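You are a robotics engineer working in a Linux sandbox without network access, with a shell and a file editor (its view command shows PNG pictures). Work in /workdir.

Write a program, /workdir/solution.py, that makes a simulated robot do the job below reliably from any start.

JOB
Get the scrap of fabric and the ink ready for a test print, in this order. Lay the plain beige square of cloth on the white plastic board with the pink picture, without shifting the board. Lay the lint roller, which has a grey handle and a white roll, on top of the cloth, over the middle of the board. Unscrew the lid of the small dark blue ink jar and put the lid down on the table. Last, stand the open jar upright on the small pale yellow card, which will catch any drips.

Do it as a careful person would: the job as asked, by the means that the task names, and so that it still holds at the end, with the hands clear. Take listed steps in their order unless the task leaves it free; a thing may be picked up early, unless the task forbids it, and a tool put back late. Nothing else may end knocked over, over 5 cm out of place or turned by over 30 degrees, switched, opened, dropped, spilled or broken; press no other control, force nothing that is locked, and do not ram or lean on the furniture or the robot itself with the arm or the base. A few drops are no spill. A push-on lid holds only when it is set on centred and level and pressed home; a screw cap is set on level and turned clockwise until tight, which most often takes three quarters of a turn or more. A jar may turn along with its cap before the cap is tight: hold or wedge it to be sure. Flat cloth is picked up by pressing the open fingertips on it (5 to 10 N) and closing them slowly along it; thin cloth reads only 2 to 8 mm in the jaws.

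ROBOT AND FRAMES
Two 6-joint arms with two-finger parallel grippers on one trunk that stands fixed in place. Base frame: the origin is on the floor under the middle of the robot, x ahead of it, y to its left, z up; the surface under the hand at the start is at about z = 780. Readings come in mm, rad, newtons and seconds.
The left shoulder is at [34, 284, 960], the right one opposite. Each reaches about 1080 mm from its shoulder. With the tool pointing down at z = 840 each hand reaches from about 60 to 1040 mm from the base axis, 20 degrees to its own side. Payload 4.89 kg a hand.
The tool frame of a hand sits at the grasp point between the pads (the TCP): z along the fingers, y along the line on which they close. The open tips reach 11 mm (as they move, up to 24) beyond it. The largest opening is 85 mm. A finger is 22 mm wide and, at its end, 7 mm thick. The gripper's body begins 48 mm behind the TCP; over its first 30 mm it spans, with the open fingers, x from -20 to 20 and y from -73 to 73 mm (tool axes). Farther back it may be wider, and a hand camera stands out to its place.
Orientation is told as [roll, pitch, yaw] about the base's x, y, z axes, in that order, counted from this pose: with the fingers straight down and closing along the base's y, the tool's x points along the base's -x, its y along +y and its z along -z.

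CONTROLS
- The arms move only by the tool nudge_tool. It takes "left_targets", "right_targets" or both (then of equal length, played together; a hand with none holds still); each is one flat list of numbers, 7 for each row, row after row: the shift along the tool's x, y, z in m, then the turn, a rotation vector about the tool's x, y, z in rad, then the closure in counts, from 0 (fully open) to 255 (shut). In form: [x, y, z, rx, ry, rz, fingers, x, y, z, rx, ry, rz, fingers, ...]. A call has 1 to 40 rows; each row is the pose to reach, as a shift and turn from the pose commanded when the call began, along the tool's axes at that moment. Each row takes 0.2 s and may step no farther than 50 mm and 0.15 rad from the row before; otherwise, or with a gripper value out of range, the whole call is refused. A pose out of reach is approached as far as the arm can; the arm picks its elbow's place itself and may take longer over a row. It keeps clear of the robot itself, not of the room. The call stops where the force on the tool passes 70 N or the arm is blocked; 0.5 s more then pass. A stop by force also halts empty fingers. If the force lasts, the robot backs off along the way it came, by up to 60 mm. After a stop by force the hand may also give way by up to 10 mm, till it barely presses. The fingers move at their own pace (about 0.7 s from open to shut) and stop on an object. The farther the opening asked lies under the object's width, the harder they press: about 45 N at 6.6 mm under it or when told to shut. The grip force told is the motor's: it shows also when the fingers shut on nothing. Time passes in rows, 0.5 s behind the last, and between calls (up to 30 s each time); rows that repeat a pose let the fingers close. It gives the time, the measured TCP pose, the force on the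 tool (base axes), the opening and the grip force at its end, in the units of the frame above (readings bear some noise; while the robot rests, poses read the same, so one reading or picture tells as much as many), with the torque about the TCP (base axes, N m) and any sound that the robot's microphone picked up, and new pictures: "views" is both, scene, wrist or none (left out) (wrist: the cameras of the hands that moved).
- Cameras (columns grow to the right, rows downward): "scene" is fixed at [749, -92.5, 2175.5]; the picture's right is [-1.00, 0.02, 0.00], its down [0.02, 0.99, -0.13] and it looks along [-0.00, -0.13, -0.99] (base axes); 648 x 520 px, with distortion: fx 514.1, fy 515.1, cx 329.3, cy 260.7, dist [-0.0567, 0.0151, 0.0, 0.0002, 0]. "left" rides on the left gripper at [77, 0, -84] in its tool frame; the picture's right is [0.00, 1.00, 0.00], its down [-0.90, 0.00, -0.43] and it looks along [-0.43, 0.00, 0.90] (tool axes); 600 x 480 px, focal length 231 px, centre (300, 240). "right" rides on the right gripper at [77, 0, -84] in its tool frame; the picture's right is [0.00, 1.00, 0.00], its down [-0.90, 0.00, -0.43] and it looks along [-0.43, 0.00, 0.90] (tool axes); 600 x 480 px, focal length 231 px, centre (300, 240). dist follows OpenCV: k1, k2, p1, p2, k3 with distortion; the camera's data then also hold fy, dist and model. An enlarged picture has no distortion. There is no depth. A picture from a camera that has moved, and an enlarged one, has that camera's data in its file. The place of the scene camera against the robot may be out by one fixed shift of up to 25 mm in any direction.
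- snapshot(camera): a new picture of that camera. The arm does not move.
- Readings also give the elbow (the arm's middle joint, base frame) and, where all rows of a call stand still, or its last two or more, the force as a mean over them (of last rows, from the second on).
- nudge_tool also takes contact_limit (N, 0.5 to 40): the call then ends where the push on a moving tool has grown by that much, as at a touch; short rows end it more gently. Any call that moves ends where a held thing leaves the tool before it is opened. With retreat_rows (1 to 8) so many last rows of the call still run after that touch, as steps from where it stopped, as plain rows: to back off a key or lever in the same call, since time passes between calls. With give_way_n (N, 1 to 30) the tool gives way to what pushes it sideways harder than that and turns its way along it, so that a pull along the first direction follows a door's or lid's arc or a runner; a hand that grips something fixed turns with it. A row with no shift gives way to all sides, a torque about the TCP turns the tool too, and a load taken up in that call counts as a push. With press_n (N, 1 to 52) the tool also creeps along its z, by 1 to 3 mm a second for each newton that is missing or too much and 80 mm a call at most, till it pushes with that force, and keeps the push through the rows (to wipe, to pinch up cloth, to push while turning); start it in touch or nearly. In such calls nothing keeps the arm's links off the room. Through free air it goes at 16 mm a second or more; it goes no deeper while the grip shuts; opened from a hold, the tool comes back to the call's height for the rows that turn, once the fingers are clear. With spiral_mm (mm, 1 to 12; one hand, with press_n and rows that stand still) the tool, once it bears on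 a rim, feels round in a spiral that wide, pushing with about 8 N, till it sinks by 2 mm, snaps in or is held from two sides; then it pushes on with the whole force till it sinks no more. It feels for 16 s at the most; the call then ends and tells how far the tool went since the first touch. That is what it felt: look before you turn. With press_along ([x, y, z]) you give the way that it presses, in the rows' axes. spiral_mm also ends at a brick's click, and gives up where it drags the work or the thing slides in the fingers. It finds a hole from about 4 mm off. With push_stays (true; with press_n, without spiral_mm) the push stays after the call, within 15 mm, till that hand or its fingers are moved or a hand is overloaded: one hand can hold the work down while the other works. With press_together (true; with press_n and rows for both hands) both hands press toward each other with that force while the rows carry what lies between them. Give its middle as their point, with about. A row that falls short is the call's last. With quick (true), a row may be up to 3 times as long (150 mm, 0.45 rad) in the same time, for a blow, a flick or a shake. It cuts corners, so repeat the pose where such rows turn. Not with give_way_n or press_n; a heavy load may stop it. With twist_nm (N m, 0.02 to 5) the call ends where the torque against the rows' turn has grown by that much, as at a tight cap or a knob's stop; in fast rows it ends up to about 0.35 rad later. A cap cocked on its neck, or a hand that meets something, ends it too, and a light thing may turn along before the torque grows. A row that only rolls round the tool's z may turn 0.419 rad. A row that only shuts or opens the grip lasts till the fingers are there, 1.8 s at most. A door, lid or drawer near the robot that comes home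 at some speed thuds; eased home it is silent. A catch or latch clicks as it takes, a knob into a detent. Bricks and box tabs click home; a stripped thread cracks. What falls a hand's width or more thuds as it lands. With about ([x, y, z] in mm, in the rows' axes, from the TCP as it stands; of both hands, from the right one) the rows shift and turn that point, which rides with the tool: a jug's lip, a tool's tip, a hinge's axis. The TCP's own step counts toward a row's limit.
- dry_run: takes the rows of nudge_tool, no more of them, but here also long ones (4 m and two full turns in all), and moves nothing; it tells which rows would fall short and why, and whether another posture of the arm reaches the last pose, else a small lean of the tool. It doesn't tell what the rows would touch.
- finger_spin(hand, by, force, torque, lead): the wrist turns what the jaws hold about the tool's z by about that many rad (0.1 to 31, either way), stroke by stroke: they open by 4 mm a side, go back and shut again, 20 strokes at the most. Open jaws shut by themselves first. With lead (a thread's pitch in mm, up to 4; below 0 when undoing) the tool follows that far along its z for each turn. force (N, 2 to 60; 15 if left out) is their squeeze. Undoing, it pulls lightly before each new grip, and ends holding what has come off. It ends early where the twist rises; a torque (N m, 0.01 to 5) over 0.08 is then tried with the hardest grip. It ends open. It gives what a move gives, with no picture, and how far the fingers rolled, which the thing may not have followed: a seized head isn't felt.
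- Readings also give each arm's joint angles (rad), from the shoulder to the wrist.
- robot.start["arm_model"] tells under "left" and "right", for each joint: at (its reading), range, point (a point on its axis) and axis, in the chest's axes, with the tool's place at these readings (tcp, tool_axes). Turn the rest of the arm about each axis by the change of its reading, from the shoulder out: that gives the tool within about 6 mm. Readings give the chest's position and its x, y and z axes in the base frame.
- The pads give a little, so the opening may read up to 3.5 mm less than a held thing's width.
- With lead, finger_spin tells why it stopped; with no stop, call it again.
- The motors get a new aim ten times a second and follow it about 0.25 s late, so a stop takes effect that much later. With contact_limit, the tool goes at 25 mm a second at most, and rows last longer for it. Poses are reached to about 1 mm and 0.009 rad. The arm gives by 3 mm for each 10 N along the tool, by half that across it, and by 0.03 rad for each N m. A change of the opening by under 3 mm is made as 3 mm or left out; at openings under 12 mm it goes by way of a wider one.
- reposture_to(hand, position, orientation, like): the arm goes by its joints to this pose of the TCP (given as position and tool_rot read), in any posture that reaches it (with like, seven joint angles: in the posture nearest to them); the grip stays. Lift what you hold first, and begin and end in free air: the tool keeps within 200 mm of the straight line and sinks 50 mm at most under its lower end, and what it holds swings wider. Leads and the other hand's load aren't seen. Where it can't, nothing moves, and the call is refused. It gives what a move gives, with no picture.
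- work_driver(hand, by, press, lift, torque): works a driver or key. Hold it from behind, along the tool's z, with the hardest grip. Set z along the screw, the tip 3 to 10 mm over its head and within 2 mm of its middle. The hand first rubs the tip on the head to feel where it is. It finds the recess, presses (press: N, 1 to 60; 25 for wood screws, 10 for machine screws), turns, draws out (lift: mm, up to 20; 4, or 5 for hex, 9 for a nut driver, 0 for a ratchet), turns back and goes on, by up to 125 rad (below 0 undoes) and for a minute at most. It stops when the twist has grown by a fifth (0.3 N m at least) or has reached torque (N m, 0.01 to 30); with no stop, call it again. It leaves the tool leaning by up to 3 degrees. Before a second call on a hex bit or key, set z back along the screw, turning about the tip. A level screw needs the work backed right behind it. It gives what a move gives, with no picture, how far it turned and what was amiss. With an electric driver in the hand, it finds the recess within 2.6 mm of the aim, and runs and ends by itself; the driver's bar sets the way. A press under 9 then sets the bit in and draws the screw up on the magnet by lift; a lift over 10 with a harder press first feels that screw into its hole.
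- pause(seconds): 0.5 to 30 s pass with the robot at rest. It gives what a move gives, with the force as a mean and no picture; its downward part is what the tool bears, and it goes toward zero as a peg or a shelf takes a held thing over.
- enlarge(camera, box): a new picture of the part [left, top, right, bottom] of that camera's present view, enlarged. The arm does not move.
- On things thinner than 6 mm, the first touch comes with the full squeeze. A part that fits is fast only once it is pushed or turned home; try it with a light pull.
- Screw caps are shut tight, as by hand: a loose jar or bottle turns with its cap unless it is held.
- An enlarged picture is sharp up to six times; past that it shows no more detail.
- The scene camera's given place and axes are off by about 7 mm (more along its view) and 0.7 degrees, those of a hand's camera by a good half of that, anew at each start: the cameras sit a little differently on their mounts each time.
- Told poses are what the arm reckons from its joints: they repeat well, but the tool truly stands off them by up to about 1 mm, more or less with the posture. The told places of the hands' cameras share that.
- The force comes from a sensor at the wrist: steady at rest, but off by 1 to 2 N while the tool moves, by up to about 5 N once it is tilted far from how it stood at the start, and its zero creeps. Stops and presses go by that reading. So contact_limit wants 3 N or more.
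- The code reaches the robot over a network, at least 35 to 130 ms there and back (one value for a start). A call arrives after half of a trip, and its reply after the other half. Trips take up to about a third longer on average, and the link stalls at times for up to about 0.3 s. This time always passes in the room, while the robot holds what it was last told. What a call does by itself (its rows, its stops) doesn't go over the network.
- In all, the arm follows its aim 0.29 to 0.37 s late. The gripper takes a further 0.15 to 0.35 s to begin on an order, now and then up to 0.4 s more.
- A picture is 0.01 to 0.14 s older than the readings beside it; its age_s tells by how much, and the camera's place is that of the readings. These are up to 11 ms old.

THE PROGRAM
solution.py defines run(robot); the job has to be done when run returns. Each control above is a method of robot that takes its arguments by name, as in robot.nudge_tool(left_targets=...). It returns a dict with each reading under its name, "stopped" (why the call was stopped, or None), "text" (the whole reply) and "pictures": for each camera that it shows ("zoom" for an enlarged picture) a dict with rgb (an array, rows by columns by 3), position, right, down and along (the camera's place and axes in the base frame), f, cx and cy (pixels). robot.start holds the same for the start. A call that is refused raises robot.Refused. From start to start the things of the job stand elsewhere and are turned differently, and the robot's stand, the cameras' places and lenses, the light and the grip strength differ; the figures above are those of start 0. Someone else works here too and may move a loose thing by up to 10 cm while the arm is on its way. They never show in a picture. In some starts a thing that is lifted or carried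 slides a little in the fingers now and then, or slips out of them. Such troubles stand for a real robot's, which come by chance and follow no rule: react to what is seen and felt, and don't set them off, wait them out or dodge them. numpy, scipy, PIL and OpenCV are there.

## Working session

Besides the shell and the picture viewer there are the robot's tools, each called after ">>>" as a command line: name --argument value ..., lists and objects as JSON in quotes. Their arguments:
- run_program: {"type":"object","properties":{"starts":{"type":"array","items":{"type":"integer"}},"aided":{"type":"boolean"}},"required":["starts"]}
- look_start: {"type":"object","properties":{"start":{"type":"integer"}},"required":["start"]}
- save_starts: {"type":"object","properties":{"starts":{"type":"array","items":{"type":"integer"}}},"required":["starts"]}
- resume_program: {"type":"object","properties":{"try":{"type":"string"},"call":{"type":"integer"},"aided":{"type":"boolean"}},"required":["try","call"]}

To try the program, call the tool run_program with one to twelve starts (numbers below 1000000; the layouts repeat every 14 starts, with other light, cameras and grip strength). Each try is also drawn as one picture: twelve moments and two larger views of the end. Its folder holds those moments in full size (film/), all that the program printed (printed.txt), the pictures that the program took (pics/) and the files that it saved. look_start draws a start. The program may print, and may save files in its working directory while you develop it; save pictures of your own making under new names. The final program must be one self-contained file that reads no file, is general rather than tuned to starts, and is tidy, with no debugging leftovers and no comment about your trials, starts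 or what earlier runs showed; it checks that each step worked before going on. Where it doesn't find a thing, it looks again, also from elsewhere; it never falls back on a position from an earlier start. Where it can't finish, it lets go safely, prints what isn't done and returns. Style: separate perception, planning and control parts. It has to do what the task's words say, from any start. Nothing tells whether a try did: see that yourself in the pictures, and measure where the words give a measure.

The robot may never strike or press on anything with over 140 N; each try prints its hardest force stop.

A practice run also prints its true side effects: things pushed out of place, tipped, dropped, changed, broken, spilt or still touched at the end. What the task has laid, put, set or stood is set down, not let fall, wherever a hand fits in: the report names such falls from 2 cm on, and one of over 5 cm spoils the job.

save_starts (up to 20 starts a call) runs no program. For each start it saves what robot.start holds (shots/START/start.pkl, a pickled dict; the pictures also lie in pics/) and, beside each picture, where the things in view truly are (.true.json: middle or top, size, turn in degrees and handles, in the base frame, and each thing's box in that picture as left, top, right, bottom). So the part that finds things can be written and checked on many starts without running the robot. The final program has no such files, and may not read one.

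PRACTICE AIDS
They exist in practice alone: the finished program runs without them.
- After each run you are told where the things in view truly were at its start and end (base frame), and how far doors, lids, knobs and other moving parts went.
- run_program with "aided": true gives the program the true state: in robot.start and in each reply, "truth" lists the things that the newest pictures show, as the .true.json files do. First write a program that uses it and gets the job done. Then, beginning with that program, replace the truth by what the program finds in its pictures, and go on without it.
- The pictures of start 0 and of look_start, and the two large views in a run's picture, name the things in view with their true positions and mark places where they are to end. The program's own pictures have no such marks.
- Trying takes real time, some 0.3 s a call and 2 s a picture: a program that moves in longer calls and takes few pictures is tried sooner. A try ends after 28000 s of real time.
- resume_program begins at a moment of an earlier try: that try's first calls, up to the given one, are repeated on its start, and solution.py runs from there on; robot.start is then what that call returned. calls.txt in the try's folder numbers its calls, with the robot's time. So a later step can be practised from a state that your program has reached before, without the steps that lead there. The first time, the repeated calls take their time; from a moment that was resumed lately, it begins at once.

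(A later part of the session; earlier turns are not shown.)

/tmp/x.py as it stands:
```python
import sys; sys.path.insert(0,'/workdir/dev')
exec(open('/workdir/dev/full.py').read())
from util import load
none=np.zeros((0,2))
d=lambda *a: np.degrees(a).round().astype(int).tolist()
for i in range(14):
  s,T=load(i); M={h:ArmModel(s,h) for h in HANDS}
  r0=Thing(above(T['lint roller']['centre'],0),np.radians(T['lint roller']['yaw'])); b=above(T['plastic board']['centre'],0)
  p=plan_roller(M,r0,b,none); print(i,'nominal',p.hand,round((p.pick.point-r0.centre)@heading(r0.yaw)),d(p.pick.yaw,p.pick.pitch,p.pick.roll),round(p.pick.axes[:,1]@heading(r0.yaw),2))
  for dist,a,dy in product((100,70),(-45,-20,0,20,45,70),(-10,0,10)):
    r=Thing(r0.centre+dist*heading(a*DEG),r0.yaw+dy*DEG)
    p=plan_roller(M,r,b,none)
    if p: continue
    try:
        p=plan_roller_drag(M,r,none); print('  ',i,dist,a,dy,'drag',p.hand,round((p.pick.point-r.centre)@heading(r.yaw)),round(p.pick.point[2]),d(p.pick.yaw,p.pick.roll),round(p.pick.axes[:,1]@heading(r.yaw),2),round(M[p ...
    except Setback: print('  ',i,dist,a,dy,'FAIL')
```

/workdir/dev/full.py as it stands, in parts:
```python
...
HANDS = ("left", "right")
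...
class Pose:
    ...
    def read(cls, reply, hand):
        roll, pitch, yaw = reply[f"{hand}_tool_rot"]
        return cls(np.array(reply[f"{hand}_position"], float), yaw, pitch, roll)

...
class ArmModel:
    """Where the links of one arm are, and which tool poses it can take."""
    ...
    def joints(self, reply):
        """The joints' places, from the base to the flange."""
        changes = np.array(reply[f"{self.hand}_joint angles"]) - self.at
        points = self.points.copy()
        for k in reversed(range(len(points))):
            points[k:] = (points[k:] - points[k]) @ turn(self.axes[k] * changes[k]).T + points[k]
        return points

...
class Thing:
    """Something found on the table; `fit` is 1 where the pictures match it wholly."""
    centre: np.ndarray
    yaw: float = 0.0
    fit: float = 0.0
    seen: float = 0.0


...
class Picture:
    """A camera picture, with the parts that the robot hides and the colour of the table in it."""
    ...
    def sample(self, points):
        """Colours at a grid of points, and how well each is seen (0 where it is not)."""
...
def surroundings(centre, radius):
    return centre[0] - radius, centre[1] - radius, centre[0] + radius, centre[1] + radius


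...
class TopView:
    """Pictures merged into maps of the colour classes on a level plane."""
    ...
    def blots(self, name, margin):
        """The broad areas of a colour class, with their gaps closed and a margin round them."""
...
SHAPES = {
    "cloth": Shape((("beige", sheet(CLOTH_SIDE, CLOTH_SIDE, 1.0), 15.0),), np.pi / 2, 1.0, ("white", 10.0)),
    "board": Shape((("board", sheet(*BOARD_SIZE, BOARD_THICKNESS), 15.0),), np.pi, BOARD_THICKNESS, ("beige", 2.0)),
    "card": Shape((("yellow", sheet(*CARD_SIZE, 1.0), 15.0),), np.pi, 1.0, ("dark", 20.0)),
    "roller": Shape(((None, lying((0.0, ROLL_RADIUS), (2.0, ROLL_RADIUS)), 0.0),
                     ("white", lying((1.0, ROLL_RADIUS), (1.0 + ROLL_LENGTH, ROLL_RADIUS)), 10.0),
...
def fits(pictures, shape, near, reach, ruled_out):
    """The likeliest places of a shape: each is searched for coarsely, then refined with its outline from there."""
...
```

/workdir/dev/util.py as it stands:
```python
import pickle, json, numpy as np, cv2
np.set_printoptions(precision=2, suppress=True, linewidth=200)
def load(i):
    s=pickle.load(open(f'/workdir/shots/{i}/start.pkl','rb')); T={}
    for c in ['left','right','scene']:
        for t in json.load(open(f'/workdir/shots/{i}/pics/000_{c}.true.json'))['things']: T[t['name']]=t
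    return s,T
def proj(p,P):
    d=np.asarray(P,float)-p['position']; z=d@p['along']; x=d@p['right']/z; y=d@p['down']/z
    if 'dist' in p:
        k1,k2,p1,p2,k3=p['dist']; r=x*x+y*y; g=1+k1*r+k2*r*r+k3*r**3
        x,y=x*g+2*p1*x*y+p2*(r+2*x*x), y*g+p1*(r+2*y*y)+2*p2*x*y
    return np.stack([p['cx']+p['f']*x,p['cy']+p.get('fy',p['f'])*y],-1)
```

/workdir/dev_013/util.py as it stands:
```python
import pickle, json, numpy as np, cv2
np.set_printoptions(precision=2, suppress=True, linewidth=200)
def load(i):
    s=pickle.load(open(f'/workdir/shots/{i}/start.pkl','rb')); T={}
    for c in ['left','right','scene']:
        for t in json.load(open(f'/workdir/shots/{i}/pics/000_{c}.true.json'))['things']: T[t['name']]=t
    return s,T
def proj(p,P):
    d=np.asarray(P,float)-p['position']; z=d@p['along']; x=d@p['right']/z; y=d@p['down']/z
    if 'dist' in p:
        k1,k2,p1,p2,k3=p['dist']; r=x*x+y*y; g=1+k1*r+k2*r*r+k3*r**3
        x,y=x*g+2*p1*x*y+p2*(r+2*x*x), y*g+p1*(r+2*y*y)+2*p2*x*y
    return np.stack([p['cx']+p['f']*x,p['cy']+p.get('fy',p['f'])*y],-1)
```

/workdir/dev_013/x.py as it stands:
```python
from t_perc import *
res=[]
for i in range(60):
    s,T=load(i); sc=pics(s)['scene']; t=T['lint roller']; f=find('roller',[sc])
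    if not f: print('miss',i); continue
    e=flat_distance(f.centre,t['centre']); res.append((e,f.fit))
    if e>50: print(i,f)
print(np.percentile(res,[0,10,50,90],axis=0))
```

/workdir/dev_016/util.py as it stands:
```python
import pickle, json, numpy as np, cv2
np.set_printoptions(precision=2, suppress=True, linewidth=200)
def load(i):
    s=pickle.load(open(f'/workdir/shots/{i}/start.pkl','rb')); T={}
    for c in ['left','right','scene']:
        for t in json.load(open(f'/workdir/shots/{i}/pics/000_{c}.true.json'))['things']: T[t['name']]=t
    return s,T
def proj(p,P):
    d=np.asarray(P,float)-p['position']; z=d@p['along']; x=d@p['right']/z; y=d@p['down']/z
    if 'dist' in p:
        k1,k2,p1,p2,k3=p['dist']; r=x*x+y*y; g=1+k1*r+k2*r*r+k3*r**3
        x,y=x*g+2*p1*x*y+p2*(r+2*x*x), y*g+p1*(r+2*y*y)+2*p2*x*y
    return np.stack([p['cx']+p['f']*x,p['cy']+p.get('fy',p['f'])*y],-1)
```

View /workdir/runs/025_start499999/film.png

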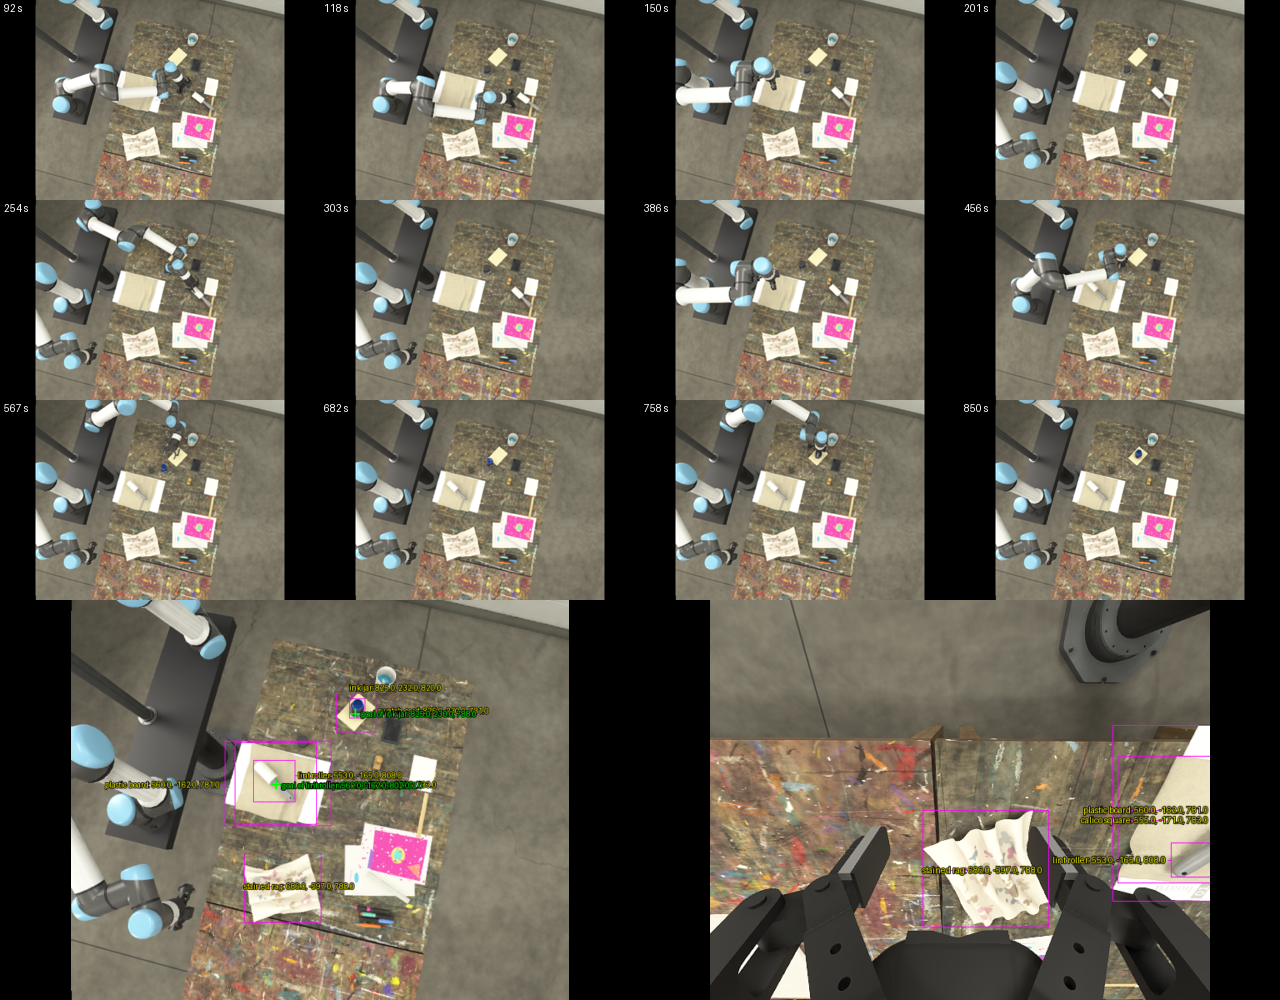

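```bash
cd /workdir/dev; cat > /tmp/w2.py <<'EOF'
import sys; sys.path.insert(0,'/workdir/dev')
exec(open('/workdir/dev/full.py').read())
from util import load
import pickle
am,pics=pickle.load(open('/workdir/runs/025_start499999/pics.pkl','rb'))
for n,c,rep in pics:
    if n in (12,25):
        m=ArmModel({**rep,'arm_model':am},c)
        print(n,c,rep[c+'_position'],np.degrees(rep[c+'_tool_rot']).round(),rep[c+'_elbow'],np.degrees(rep[c+'_joint angles']).round())
        print(m.joints(rep).round())
        print([ (t['name'],t['centre'],t.get('size')) for t in rep.get('truth')])
s,T=load(499999%14)
for k,t in T.items(): print(k,t['centre'],t.get('size'))
EOF
python3 /tmp/w2.py; ls /workdir/runs/025_start499999/pics | head -20
```

```text
12 right [1002.2, -110.3, 910.9] [-20.  50. 168.] [431.9, -348.9, 1154.0] [  10.   63.    0.   54.  170.   87. -166.]
[[  60. -420.  960.]
 [  37. -284.  960.]
 [  37. -284.  960.]
 [ 432. -349. 1154.]
 [ 776. -291.  976.]
 [ 755. -165.  976.]
 [ 892. -137.  996.]]
051_scene.json
051_scene.png
054_right.json
054_right.png
055_right.json
055_right.png
057_right.json
057_right.png
060_right.json
060_right.png
064_right.json
064_right.png
072_right.json
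072_right.png
074_right.json
074_right.png
076_right.json
076_right.png
080_left.json
080_left.pngTraceback (most recent call last):
  File "/tmp/w2.py", line 11, in <module>
    print([ (t['name'],t['centre'],t.get('size')) for t in rep.get('truth')])
                       ~^^^^^^^^^^
KeyError: 'centre'
```

View /workdir/runs/025_start499999/film/04_254s.png

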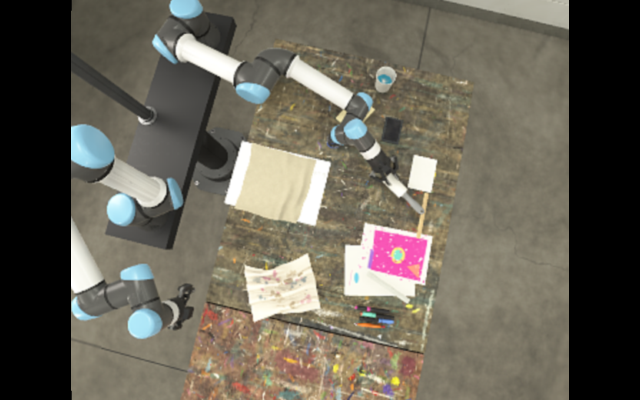

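```bash
cd /workdir; grep -n "find card\|find jar\|find lid\|check_grip\|carry" runs/025_start499999/log.txt | sed -E 's/_run_code\///; s/\{.*\}//; s/, /,/g; s/\[.hardest.*//' | cut -c1-200 | tail -75
```

```text
165:      find jar ['right'] ([699.5,98.2],0.0,0.8,1.0) ('TRUE',[705.0,103.0,819.0],-76.0,0,None)
170:      find jar ['right'] ([697.5,102.9],0.0,0.81,1.0) ('TRUE',[705.0,103.0,819.0],-76.0,0,None)
174:135 t=477.1 take_lid_off/move_upright/carry  |r [698.2,102.8,848.4] rpy[0,0,-1] F[-0.5,-0.5,-2.8] w59.8 g46.4 
175:136 t=479.4 take_lid_off/move_upright/carry  |r [727.8,79.2,847.6] rpy[0,0,-10] F[-0.4,0.0,-2.1] w59.8 g46.0 
176:137 t=482.1 move_upright/carry/touch_down  |r [728.2,79.2,829.9] rpy[0,0,-10] F[0.0,-0.1,-1.6] w59.8 g46.0 
177:138 t=484.4 carry/release/set_jaws  |r [728.3,79.3,830.1] rpy[0,0,-10] F[0.1,-0.3,0.2] w84.3 g0.1 
178:139 t=485.8 carry/release/withdraw  |r [728.1,79.5,929.6] rpy[0,0,-10] F[0.0,-0.5,-0.3] w84.3 g0.1 
183:      find jar ['right'] ([736.0,68.4],0.0,0.74,0.59) ('TRUE',[735.0,78.0,819.0],-86.0,0,None)
217:      find jar ['left'] ([726.4,79.5],0.0,0.83,1.0) ('TRUE',[729.0,77.0,819.0],-86.0,0,None)
220:      find card ['left'] None ('TRUE',[823.0,220.0,781.0],-119.0,0,None)
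223:      find card ['scene'] None ('TRUE',[823.0,220.0,781.0],-119.0,0,None)
224:      find card ['scene'] None ('TRUE',[823.0,220.0,781.0],-119.0,0,None)
227:      find card ['right'] None ('TRUE',[823.0,220.0,781.0],-119.0,0,None)
230:      find card ['right'] ([814.9,209.6],60.8,0.87,0.96) ('TRUE',[823.0,220.0,781.0],-119.0,0,None)
234:      find card ['left'] None ('TRUE',[823.0,220.0,781.0],-119.0,0,None)
237:      find card ['left'] None ('TRUE',[823.0,220.0,781.0],-119.0,0,None)
241:      find card ['right'] None ('TRUE',[823.0,220.0,781.0],-119.0,0,None)
244:      find card ['right'] ([795.6,177.6],59.2,0.57,0.83) ('TRUE',[823.0,220.0,781.0],-119.0,0,None)
247:      find card ['right'] None ('TRUE',[823.0,220.0,781.0],-119.0,0,None)
250:      find card ['right'] None ('TRUE',[823.0,220.0,781.0],-119.0,0,None)
253:      find card ['right'] ([818.1,215.5],61.6,0.94,1.0) ('TRUE',[823.0,220.0,781.0],-119.0,0,None)
256:      find jar ['right'] ([721.7,72.7],0.0,0.79,1.0) ('TRUE',[729.0,77.0,819.0],-86.0,0,None)
260:      find jar ['left'] ([721.2,77.6],0.0,0.77,1.0) ('TRUE',[729.0,77.0,819.0],-86.0,0,None)
264:209 t=644.4 stand_jar_on_card/move_upright/carry  |l [721.5,77.5,850.1] rpy[0,0,0] F[-0.7,-0.3,4.0] w56.8 g43.0 
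271:      find card ['left'] ([818.2,221.7],61.6,0.63,1.0) ('TRUE',[823.0,220.0,781.0],-119.0,0,None)
274:      find jar ['left'] ([726.1,80.6],0.0,0.83,1.0) ('TRUE',[728.0,78.0,819.0],-83.0,0,None)
277:      find jar ['left'] ([721.5,79.3],0.0,0.78,1.0) ('TRUE',[728.0,78.0,819.0],-83.0,0,None)
281:223 t=665.6 stand_jar_on_card/move_upright/carry  |l [720.6,79.5,848.5] rpy[0,0,0] F[-0.1,-1.2,-1.8] w61.2 g46.2 
282:224 t=669.7 stand_jar_on_card/move_upright/carry  |l [763.0,141.1,851.8] rpy[0,0,0] F[0.4,0.3,4.4] w54.4 g39.5 
289:      find card ['left'] None ('TRUE',[825.0,230.0,781.0],-119.0,0,None)
292:      find card ['scene'] ([834.2,258.9],60.8,0.84,0.89) ('TRUE',[825.0,230.0,781.0],-119.0,0,None)
295:      find card ['left'] None ('TRUE',[825.0,230.0,781.0],-119.0,0,None)
296:      find card ['scene'] None ('TRUE',[825.0,230.0,781.0],-119.0,0,None)
300:      find card ['right'] None ('TRUE',[825.0,230.0,781.0],-119.0,0,None)
303:      find card ['right'] ([800.2,189.6],61.6,0.62,0.34) ('TRUE',[825.0,230.0,781.0],-119.0,0,None)
307:      find card ['left'] ([795.2,187.6],60.8,0.73,0.6) ('TRUE',[825.0,230.0,781.0],-119.0,0,None)
310:      find jar ['left'] ([763.8,142.3],0.0,0.76,1.0) ('TRUE',[766.0,142.0,819.0],-75.0,0,None)
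313:      find jar ['left'] ([758.6,141.0],0.0,0.79,1.0) ('TRUE',[766.0,142.0,819.0],-75.0,0,None)
317:250 t=725.4 stand_jar_on_card/move_upright/carry  |l [758.6,141.5,847.6] rpy[0,0,0] F[-0.3,-0.4,-1.3] w59.5 g46.4 
318:251 t=728.5 stand_jar_on_card/move_upright/carry  |l [795.1,187.6,848.3] rpy[0,0,0] F[-0.2,-0.9,-1.3] w59.5 g46.9 
319:252 t=731.0 move_upright/carry/touch_down  |l [795.4,187.6,831.3] rpy[0,0,0] F[-0.2,-0.4,-1.3] w59.5 g46.9 
320:253 t=733.1 carry/release/set_jaws  |l [795.6,187.6,830.8] rpy[0,0,0] F[-0.2,-0.7,0.6] w84.0 g0.1 
321:254 t=734.6 carry/release/withdraw  |l [795.7,187.4,930.2] rpy[0,0,0] F[0.0,-0.3,0.2] w84.0 g0.0 
324:      find card ['left'] ([819.7,232.5],62.4,0.92,0.55) ('TRUE',[825.0,230.0,781.0],-119.0,0,None)
327:      find card ['left'] ([819.8,231.5],61.6,0.93,0.58) ('TRUE',[825.0,230.0,781.0],-119.0,0,None)
330:      find jar ['left'] ([798.1,190.1],0.0,0.82,1.0) ('TRUE',[803.0,188.0,820.0],-75.0,0,None)
333:      find jar ['left'] ([798.6,187.9],0.0,0.77,1.0) ('TRUE',[803.0,188.0,820.0],-75.0,0,None)
337:266 t=753.1 stand_jar_on_card/move_upright/carry  |l [798.6,188.4,848.5] rpy[0,0,0] F[-0.3,0.0,-1.7] w59.5 g47.1 
338:267 t=755.7 stand_jar_on_card/move_upright/carry  |l [820.3,231.4,847.7] rpy[0,0,0] F[0.0,-1.0,-1.4] w59.5 g46.9 
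339:268 t=758.3 move_upright/carry/touch_down  |l [819.9,231.5,830.7] rpy[0,0,0] F[-0.4,-0.7,-1.2] w59.5 g47.0 
340:269 t=760.1 carry/release/set_jaws  |l [820.1,231.5,831.0] rpy[0,0,0] F[-0.4,-0.4,0.7] w84.0 g0.0 
341:270 t=761.7 carry/release/withdraw  |l [820.1,231.1,930.4] rpy[0,0,0] F[0.1,-0.4,0.1] w84.0 g0.0 
344:      find card ['left'] None ('TRUE',[825.0,230.0,781.0],-119.0,0,None)
347:      find card ['scene'] None ('TRUE',[825.0,230.0,781.0],-119.0,0,None)
348:      find card ['scene'] None ('TRUE',[825.0,230.0,781.0],-119.0,0,None)
351:      find card ['right'] None ('TRUE',[825.0,230.0,781.0],-119.0,0,None)
354:      find card ['right'] None ('TRUE',[825.0,230.0,781.0],-119.0,0,None)
357:      find card ['right'] None ('TRUE',[825.0,230.0,781.0],-119.0,0,None)
360:      find card ['right'] None ('TRUE',[825.0,230.0,781.0],-119.0,0,None)
363:      find card ['right'] None ('TRUE',[825.0,230.0,781.0],-119.0,0,None)
366:      find card ['right'] None ('TRUE',[825.0,230.0,781.0],-119.0,0,None)
369:      find card ['right'] ([819.9,225.5],61.6,0.91,0.36) ('TRUE',[825.0,230.0,781.0],-119.0,0,None)
372:      find jar ['right'] ([820.9,229.3],0.0,0.71,1.0) ('TRUE',[825.0,232.0,820.0],-75.0,0,None)
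386:      find jar ['left'] ([819.7,233.5],0.0,0.83,1.0) ('TRUE',[825.0,232.0,820.0],-75.0,0,None)
389:      find card ['left'] None ('TRUE',[825.0,230.0,781.0],-119.0,0,None)
392:      find card ['scene'] None ('TRUE',[825.0,230.0,781.0],-119.0,0,None)
393:      find card ['scene'] None ('TRUE',[825.0,230.0,781.0],-119.0,0,None)
396:      find card ['right'] None ('TRUE',[825.0,230.0,781.0],-119.0,0,None)
399:      find card ['right'] None ('TRUE',[825.0,230.0,781.0],-119.0,0,None)
402:      find card ['right'] None ('TRUE',[825.0,230.0,781.0],-119.0,0,None)
405:      find card ['right'] None ('TRUE',[825.0,230.0,781.0],-119.0,0,None)
408:      find card ['right'] None ('TRUE',[825.0,230.0,781.0],-119.0,0,None)
411:      find card ['right'] None ('TRUE',[825.0,230.0,781.0],-119.0,0,None)
414:      find card ['right'] ([820.0,225.6],61.6,0.91,0.35) ('TRUE',[825.0,230.0,781.0],-119.0,0,None)
417:      find jar ['right'] ([821.1,229.5],0.0,0.71,1.0) ('TRUE',[825.0,232.0,820.0],-75.0,0,None)
```

```bash
cd /workdir/dev; time python3 /tmp/x.py | grep -v '^   ' 
```

```text
0 nominal right -27 [13, -20, 0] -0.0
1 nominal right -28 [-74, 0, 0] 0.0
2 nominal right -28 [-58, 0, 0] 0.0
3 nominal right 84 [153, 35, 0] -0.0
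4 nominal right -27 [-11, -10, 0] -0.0
5 nominal right -50 [26, 0, 0] -0.0
6 nominal right -27 [52, -10, 0] 0.0
7 nominal right 56 [-5, -10, 0] 0.0
8 nominal right -28 [-15, 0, 0] 0.0
9 nominal right -28 [-5, 0, 0] -0.0
10 nominal right -27 [27, -10, 0] -0.0
11 nominal right -28 [-16, 0, 0] -0.0
12 nominal right -29 [-7, -20, 0] -0.0
13 nominal right -28 [27, 0, 0] -0.0
real	1m38.267s
user	1m38.104s
sys	0m0.087s
```

```bash
cd /workdir/dev; sed -n 205,222p ../runs/025_start499999/log.txt | cut -c1-190; cat > /tmp/c1.py <<'EOF'
import sys; sys.path.insert(0,'/workdir/dev')
exec(open('/workdir/dev/full.py').read())
import pickle
am,pics=pickle.load(open('/workdir/runs/025_start499999/pics.pkl','rb'))
lines=open('/workdir/runs/025_start499999/log.txt').read().split('\n')
want=[int(lines[i-1].split()[0]) for i,l in enumerate(lines) if 'find card' in l and ' snap ' in lines[i-1] and ('left' in l or 'scene' in l)]
tiles=[]
for n,c,rep in pics:
    if n not in want[1:]: continue
    p=rep['pictures'][c]; rep['pictures']={c:{**p,'rgb':cv2.imdecode(p['rgb'],1)}}
    M={h:ArmModel({**rep,'arm_model':am},h) for h in HANDS}
    P=Picture(c,rep,M); near=np.array([823,225,0.])
    print(n,c,[(t.centre[:2].round().tolist(),round(t.fit,2),round(t.seen,2)) for t in fits([P],SHAPES['card'],near,150.,[])])
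    v=TopView([P],surroundings(near,200),2.0,1.0)
    col,_=P.sample(v.points)
    m=np.stack([v.maps['yellow'],v.maps['dark'],v.blots('dark',20.)*0.6],-1)*255
    t=np.vstack([col,m]).clip(0,255).astype(np.uint8).copy(); cv2.putText(t,f'{n} {c}',(3,14),0,.5,(255,255,255)); tiles.append(t)
tiles=tiles[:14]; tiles+= [tiles[0]*0]*(14-len(tiles))
cv2.imwrite('/tmp/c1.png',np.vstack([np.hstack(tiles[:7]),np.hstack(tiles[7:])])[...,::-1])
EOF
python3 /tmp/c1.py
```

```text
165 t=546.1 work_through/take_lid_off/unscrew  |r [727.7, 77.5, 870.2] rpy[0, 0, 110] F[0.9, -0.6, 0.2] w51.7 g46.4 ['hardest press of base, trunk or arm so far: 81 N', 'stops so far: 10']
166 t=548.4 take_lid_off/unscrew/lid_comes_away {'contact_limit': 9.0} |r [727.3, 77.5, 882.4] rpy[0, 0, 110] F[0.3, -0.6, 0.1] w51.7 g46.7 ['hardest press of base, trunk or arm so far: 81 N
167 t=549.4 work_through/take_lid_off/put_lid_down {'contact_limit': 9.0} |r [726.8, 77.4, 890.5] rpy[0, 0, 110] F[0.0, -0.4, -0.2] w51.7 g46.5 ['hardest press of base, trunk or arm so far: 
168 t=552.5 work_through/take_lid_off/put_lid_down  |r [622.1, 39.9, 826.7] rpy[0, 0, 110] F[-0.1, -0.6, -0.1] w51.7 g46.1 ['hardest press of base, trunk or arm so far: 81 N', 'stops so far:
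169 t=555.8 take_lid_off/put_lid_down/touch_down {'contact_limit': 4.0} |r [622.8, 40.6, 800.1] rpy[0, 0, 110] F[0.3, -0.5, 1.2] w51.7 g46.2 ['hardest press of base, trunk or arm so far: 81 
170 t=557.6 put_lid_down/release/set_jaws  |r [622.8, 40.6, 800.1] rpy[0, 0, 110] F[0.0, -0.8, 0.5] w76.5 g0.2 ['hardest press of base, trunk or arm so far: 81 N', 'stops so far: 10']
171 t=559.1 put_lid_down/release/withdraw  |r [622.4, 39.1, 899.7] rpy[0, 0, 110] F[0.2, -0.2, -0.4] w76.5 g0.0 ['hardest press of base, trunk or arm so far: 81 N', 'stops so far: 10']
172 t=560.6 take_lid_off/release/set_jaws  |l [730.7, 85.3, 818.0] rpy[1, 75, 81] F[-1.0, -2.3, 0.6] w83.3 g0.0 ['hardest press of base, trunk or arm so far: 81 N', 'stops so far: 10']
173 t=562.1 take_lid_off/release/withdraw  |l [748.2, 181.1, 843.4] rpy[0, 75, 80] F[-0.8, -2.2, 0.3] w83.3 g0.1 ['hardest press of base, trunk or arm so far: 81 N', 'stops so far: 10']
174 t=566.8 look_at/park/travel  |r [399.7, -679.4, 1018.6] rpy[0, 0, 0] F[-0.2, 0.0, 0.0] w85.3 g0.0 ['hardest press of base, trunk or arm so far: 81 N', 'stops so far: 10']
175 t=574.3 _close_look/look_at/travel  |l [769.5, 57.7, 993.9] rpy[0, 0, -27] F[0.0, -0.5, 0.5] w83.3 g0.1 ['hardest press of base, trunk or arm so far: 81 N', 'stops so far: 10']
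176 snap left look_at/take/picture
      find jar ['left'] ([726.4, 79.5], 0.0, 0.83, 1.0) ('TRUE', [729.0, 77.0, 819.0], -86.0, 0, None)
177 t=576.9 _close_look/look_at/travel  |l [871.4, 233.3, 1033.9] rpy[0, 0, -13] F[-0.2, -0.5, 0.7] w83.3 g0.1 ['hardest press of base, trunk or arm so far: 81 N', 'stops so far: 10']
178 snap left look_at/take/picture
      find card ['left'] None ('TRUE', [823.0, 220.0, 781.0], -119.0, 0, None)
179 t=581.9 overview/park/travel  |l [398.9, 598.6, 1018.5] rpy[0, 0, 0] F[-0.4, -0.3, 0.6] w83.3 g0.2 ['hardest press of base, trunk or arm so far: 81 N', 'stops so far: 10']
180 snap scene overview/take/picture
180 scene [([830.0, 242.0], 0.77, 1.0)]
187 left [([818.0, 222.0], 0.71, 1.0)]
189 left [([974.0, 356.0], 0.0, -0.0)]
215 left [([818.0, 222.0], 0.63, 1.0)]
230 left [([820.0, 232.0], 0.46, 0.95)]
232 scene [([832.0, 254.0], 0.92, 0.86)]
234 left [([820.0, 232.0], 0.1, 0.98)]
242 left [([820.0, 232.0], 0.95, 0.92)]
256 left [([820.0, 232.0], 0.92, 0.55)]
258 left [([820.0, 232.0], 0.93, 0.58)]
272 left [([820.0, 232.0], 0.45, 0.47)]
274 scene [([832.0, 253.0], 0.79, 0.43)]
301 left [([820.0, 232.0], 0.44, 0.46)]
303 scene [([832.0, 253.0], 0.78, 0.43)]
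```

View /tmp/c1.png

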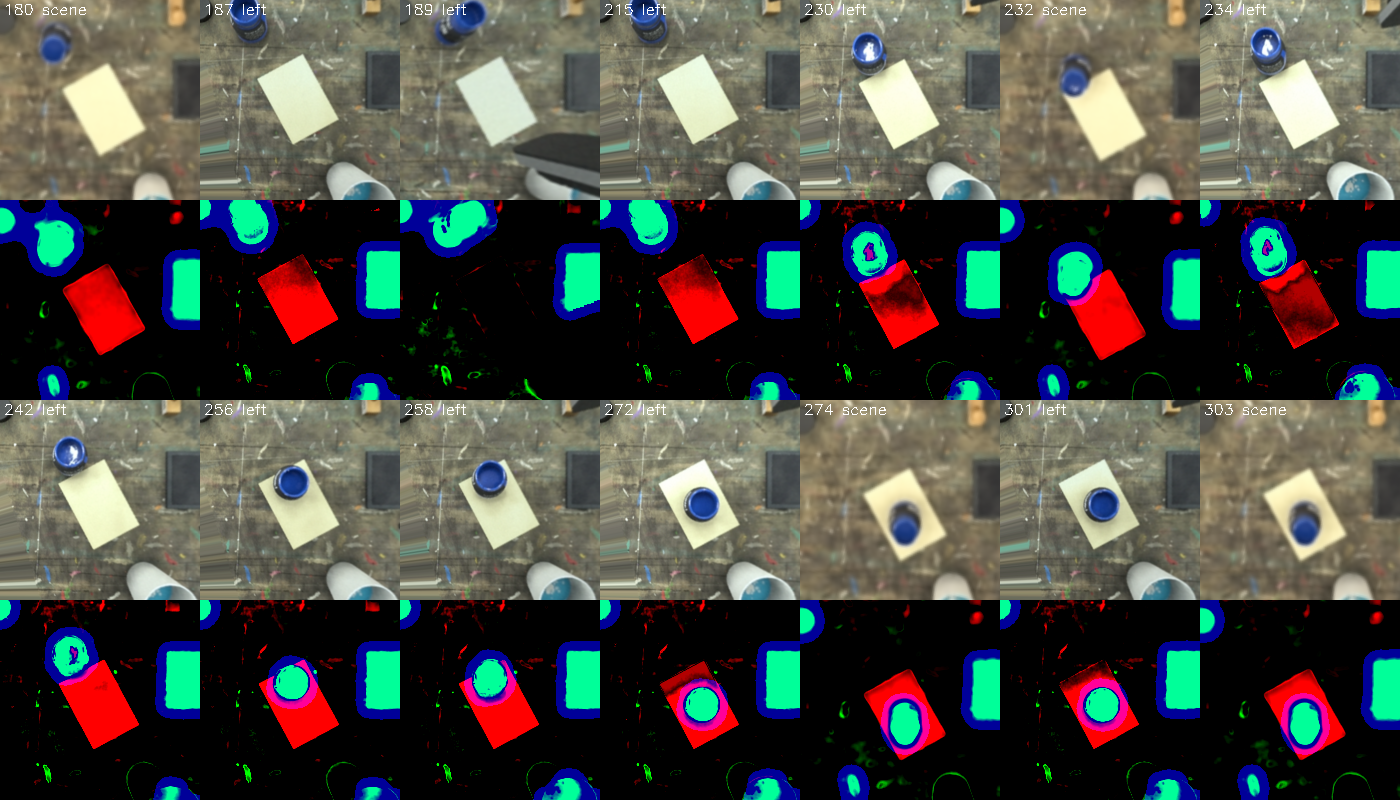

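```bash
cd /workdir/dev; cat t_perc.py; echo ------; cat t_reg.py; echo ------; cat t_eval.py; echo -----; cat ed.py; ls ../shots | wc -l; ls ../runs/*/pics.pkl | wc -l; cat ends.py; cat t_sum.py
```

```text
import sys, time
exec(open('/workdir/dev/p0_head.py').read()); exec(open('/workdir/dev/p1_perception.py').read())
from util import load
def pics(s):
    M={h:ArmModel(s,h) for h in HANDS}
    return {c:Picture(c,s,M) for c in s['pictures']}
def panel(p,height=0):
    v=TopView([p],WORK_AREA,3.,height); col,q=p.sample(v.points)
    a=(col/p.table_colour*90).clip(0,255)*(0.3+0.7*(q>0))[...,None]
    m=v.maps
    b=np.dstack([m['beige'],m['yellow'],m['board']])*255
    c=np.dstack([m['dark'],m['grey'],m['white']])*255
    return np.vstack([a,b,c]).astype(np.uint8)
if __name__=='__main__':
    cols=[]
    for a in sys.argv[1:]:
        i,c=a.split(':'); s,T=load(int(i)); p=pics(s)[c]; print(a,p.table_colour); cols.append(panel(p))
    M=ArmModel(s,'left'); print(M.offset,M.length,M.wrist_link,M.tool_length,M.posture(Pose.read(s,'left')),s['left_joint angles'])
    cv2.imwrite('/workdir/tmp/m.png',np.hstack(cols)[...,::-1])
------
# usage: t_reg.py names runglob  : replays logged finds of hand cameras against truth
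exec(open('/workdir/dev/t_run.py').read())
import re,glob,os,ast
names=sys.argv[1].split(','); rng=np.random.default_rng(0)
stats={}
for d in sorted(sum((glob.glob('/workdir/runs/'+g) for g in sys.argv[2:]),[])):
    if not os.path.exists(d+'/pics.pkl'): continue
    run=os.path.basename(d); P=run_pics(run); snaps=[]; cnt={}
    for line in open(d+'/log.txt'):
        m=re.match(r'(\d+) snap (\w+) (\S+)',line)
        if m: snaps.append((int(m[1]),m[2],m[3])); continue
        m=re.match(r"\s+find (\w+) (\[.*?\]) (None|\(.*?\)) (\('TRUE'.*\))",line)
        if not m or m[1] not in names: continue
        name=m[1]; cams=ast.literal_eval(m[2]); T=ast.literal_eval(m[4])
        if cams==['scene']: continue
        ns=[s[0] for s in snaps[-len(cams):]]
        true=np.array([*T[1][:2],0.])
        if any(np.hypot(*(P.all[n][1]['pictures'][P.all[n][0]]['position'][:2]-true[:2]))>330 for n in ns): continue
        kind=snaps[-1][2].split('/')[0]
        cnt[name,kind]=cnt.get((name,kind),0)+1
        if cnt[name,kind]>3: continue
        t=find(name,[P[n] for n in ns],true+[*rng.uniform(-25,25,2),0],130.)
        e=t and flat_distance(t.centre,true)
        stats.setdefault((name,kind),[]).append((np.nan,)*4 if not t else (e,t.fit,t.seen,(t.centre-true)@heading(t.yaw)))
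        if not t or e>15 or t.fit<0.6: print(run,ns,name,kind,show(t),T[1:],e and round(e))
for k,v in stats.items():
    v=np.array(v); print(k,len(v),'miss',np.isnan(v[:,0]).sum(),'err med/max',np.nanmedian(v[:,0]).round(1),np.nanmax(v[:,0]).round(1),'fit min/med',np.nanmin(v[:,1]).round(2),np.nanmedian(v[:,1]).round(2),'seen min',np.nanmin(v[:,2]).round(2),'along',np.nanmean(v[:,3]).round(1),np.nanstd(v[:,3]).round(1))
------
from t_perc import *
res={}
def rec(k,i,f,t,yaw=None,per=None):
    if f is None: print('MISS',k,i); return
    e=f.centre[:2]-np.array(t['centre'][:2]); dy=0 if per is None else np.degrees(wrap(f.yaw-np.radians(yaw),per))
    res.setdefault(k,[]).append((i,*e,np.hypot(*e),dy,f.fit,f.seen))
t0=time.time()
for i in range(int(sys.argv[1]),60,int(sys.argv[2])):
    s,T=load(i); P=pics(s); sc=P['scene']
    t=T['lint roller']; rec('roller',i,find('roller',[sc]),t,t['yaw'],2*np.pi)
    t=T['ink jar']; rec('jar',i,find('jar',[sc]),t)
    t=T['swatch card']; rec('card',i,find('card',[sc]),t,t['yaw'],np.pi)
    t=T['plastic board']; rec('board',i,find('board',[sc]),t,t['yaw']+90,np.pi)
    if 'calico square' in T: t=T['calico square']; rec('cloth',i,find('cloth',[sc]),t,-1,np.pi/2)
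print((time.time()-t0)/60)
for k,v in res.items():
    v=np.array(v); print(k,'err pct50/90/max',np.percentile(v[:,3],[50,90,100]),'mean',np.median(v[:,1:3],0),'yaw',np.percentile(abs(v[:,4]),[50,100]),'fit',np.percentile(v[:,5],[0,10,50]),'seen',np.percentile(v[:,6],[0,50]))
    bad=v[v[:,3]>55]
    if len(bad): print(bad)
-----
def sub(path, pairs):
    path='/workdir/dev/'+path
    s=open(path).read()
    for a,b in pairs:
        assert s.count(a)==1,(path,a,s.count(a))
        s=s.replace(a,b)
    open(path,'w').write(s)
60
50
import sys,glob
from PIL import Image, ImageDraw
ds=sorted(glob.glob('/workdir/runs/'+sys.argv[1]))
ims=[Image.open(sorted(glob.glob(d+'/film/*.png'))[-1]).convert("RGB").crop((71,0,569,400)) for d in ds]
w,h=ims[0].size
print(w,h)
cols=3 if len(ds)<=9 else 4
W=Image.new('RGB',(cols*w,-(-len(ds)//cols)*h))
for i,(d,im) in enumerate(zip(ds,ims)):
    ImageDraw.Draw(im).text((5,h-15),d.split('/')[-1],fill=(255,255,255))
    W.paste(im,((i%cols)*w,(i//cols)*h))
W.save(sys.argv[2])
import re,sys,glob,os
for d in sorted(sum((glob.glob('/workdir/runs/'+g) for g in sys.argv[1:]),[]),key=lambda d:(d.split('_start')[0],int(d.split('start')[1]))):
    L=open(d+'/log.txt').read().split('\n'); out=[]; z0=None; strokes=0
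    for l in L:
        m=re.search(r'\|(.) \[[^,]*, [^,]*, ([0-9.]*)\].* w([0-9.]*)',l)
        if 'pick_up/grip' in l: z0=float(m[2])
        if 'carry/touch_down' in l: out.append('%+.0f%s'%(float(m[2])-z0,'' if 'stopped' in l else '!'))
        if 'unscrew/grip' in l: strokes+=1
        if 'put_lid_down/touch_down' in l: out.append('lid%.0f%s'%(float(m[2])-780,'' if 'stopped' in l else '!'))
        if 'left the tool' in l: out.append('SLIP@'+l.split()[0])
        if re.search(r'find \w+ \[.*\] None',l): out.append('miss-'+l.split()[1])
    n=[l for l in L if l[:1].isdigit()][-1].split()[:2]
    print(os.path.basename(d),n,'strokes',strokes,' '.join(out[:14]))
```

```bash
cd /workdir/dev; python3 t_eval.py 0 1 2>&1 | grep -A3 "^card" ; cat t_run.py | head -30; python3 t_reg.py card '0[01]*' '02*' | tail -20
```

```text
card err pct50/90/max [15.2  26.84 43.85] mean [-2.1   3.73] yaw [0.6 1.6] fit [0.94 0.95 0.96] seen [0.45 1.  ]
board err pct50/90/max [14.76 27.06 35.94] mean [-3.83 -1.83] yaw [0.4 1.2] fit [0.88 0.9  0.93] seen [0.15 0.75]
cloth err pct50/90/max [15.82 28.89 46.18] mean [-5.51  0.49] yaw [1.4 4. ] fit [0.87 0.89 0.93] seen [0.33 0.82]
exec(open('/workdir/dev/p0_head.py').read()+open('/workdir/dev/p1_perception.py').read())
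import pickle,sys,time
np.set_printoptions(precision=2, suppress=True, linewidth=200)
def run_pics(run):
    am,pics=pickle.load(open(f'/workdir/runs/{run}/pics.pkl','rb')); out={}
    for n,c,rep in pics:
        rep['pictures'][c]['rgb']=cv2.imdecode(rep['pictures'][c]['rgb'],1)
        M={h:ArmModel({**rep,'arm_model':am},h) for h in HANDS}
        out[n]=(c,rep,M)
    class L(dict):
        def __missing__(s,n): s[n]=Picture(*out[n]); return s[n]
    l=L(); l.all=out; return l
def show(t): return t and (t.centre[:2].round(1).tolist(), round(float(np.degrees(t.yaw)), 1), round(t.fit, 2), round(t.seen, 2))
def panels(pics,near,r,names,cell=1.5,height=0):
    v=TopView(pics,surroundings(near,r),cell,height)
    col=sum(p.sample(v.points)[0]*(p.sample(v.points)[1]>0)[...,None] for p in pics[:1])
    ims=[col[...,::-1].astype(np.uint8)]+[cv2.cvtColor((v.maps[n]*255*v.known+60*(1-v.known)).astype(np.uint8),cv2.COLOR_GRAY2BGR) for n in names]
    return np.hstack(ims)
025_start499999 [178] card look_at None ([823.0, 220.0, 781.0], -119.0, 0, None) None
025_start499999 [189] card look_at None ([823.0, 220.0, 781.0], -119.0, 0, None) None
('card', 'look_at') 125 miss 2 err med/max 4.1 9.5 fit min/med 0.71 0.93 seen min 0.36 along -0.5 2.8
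```

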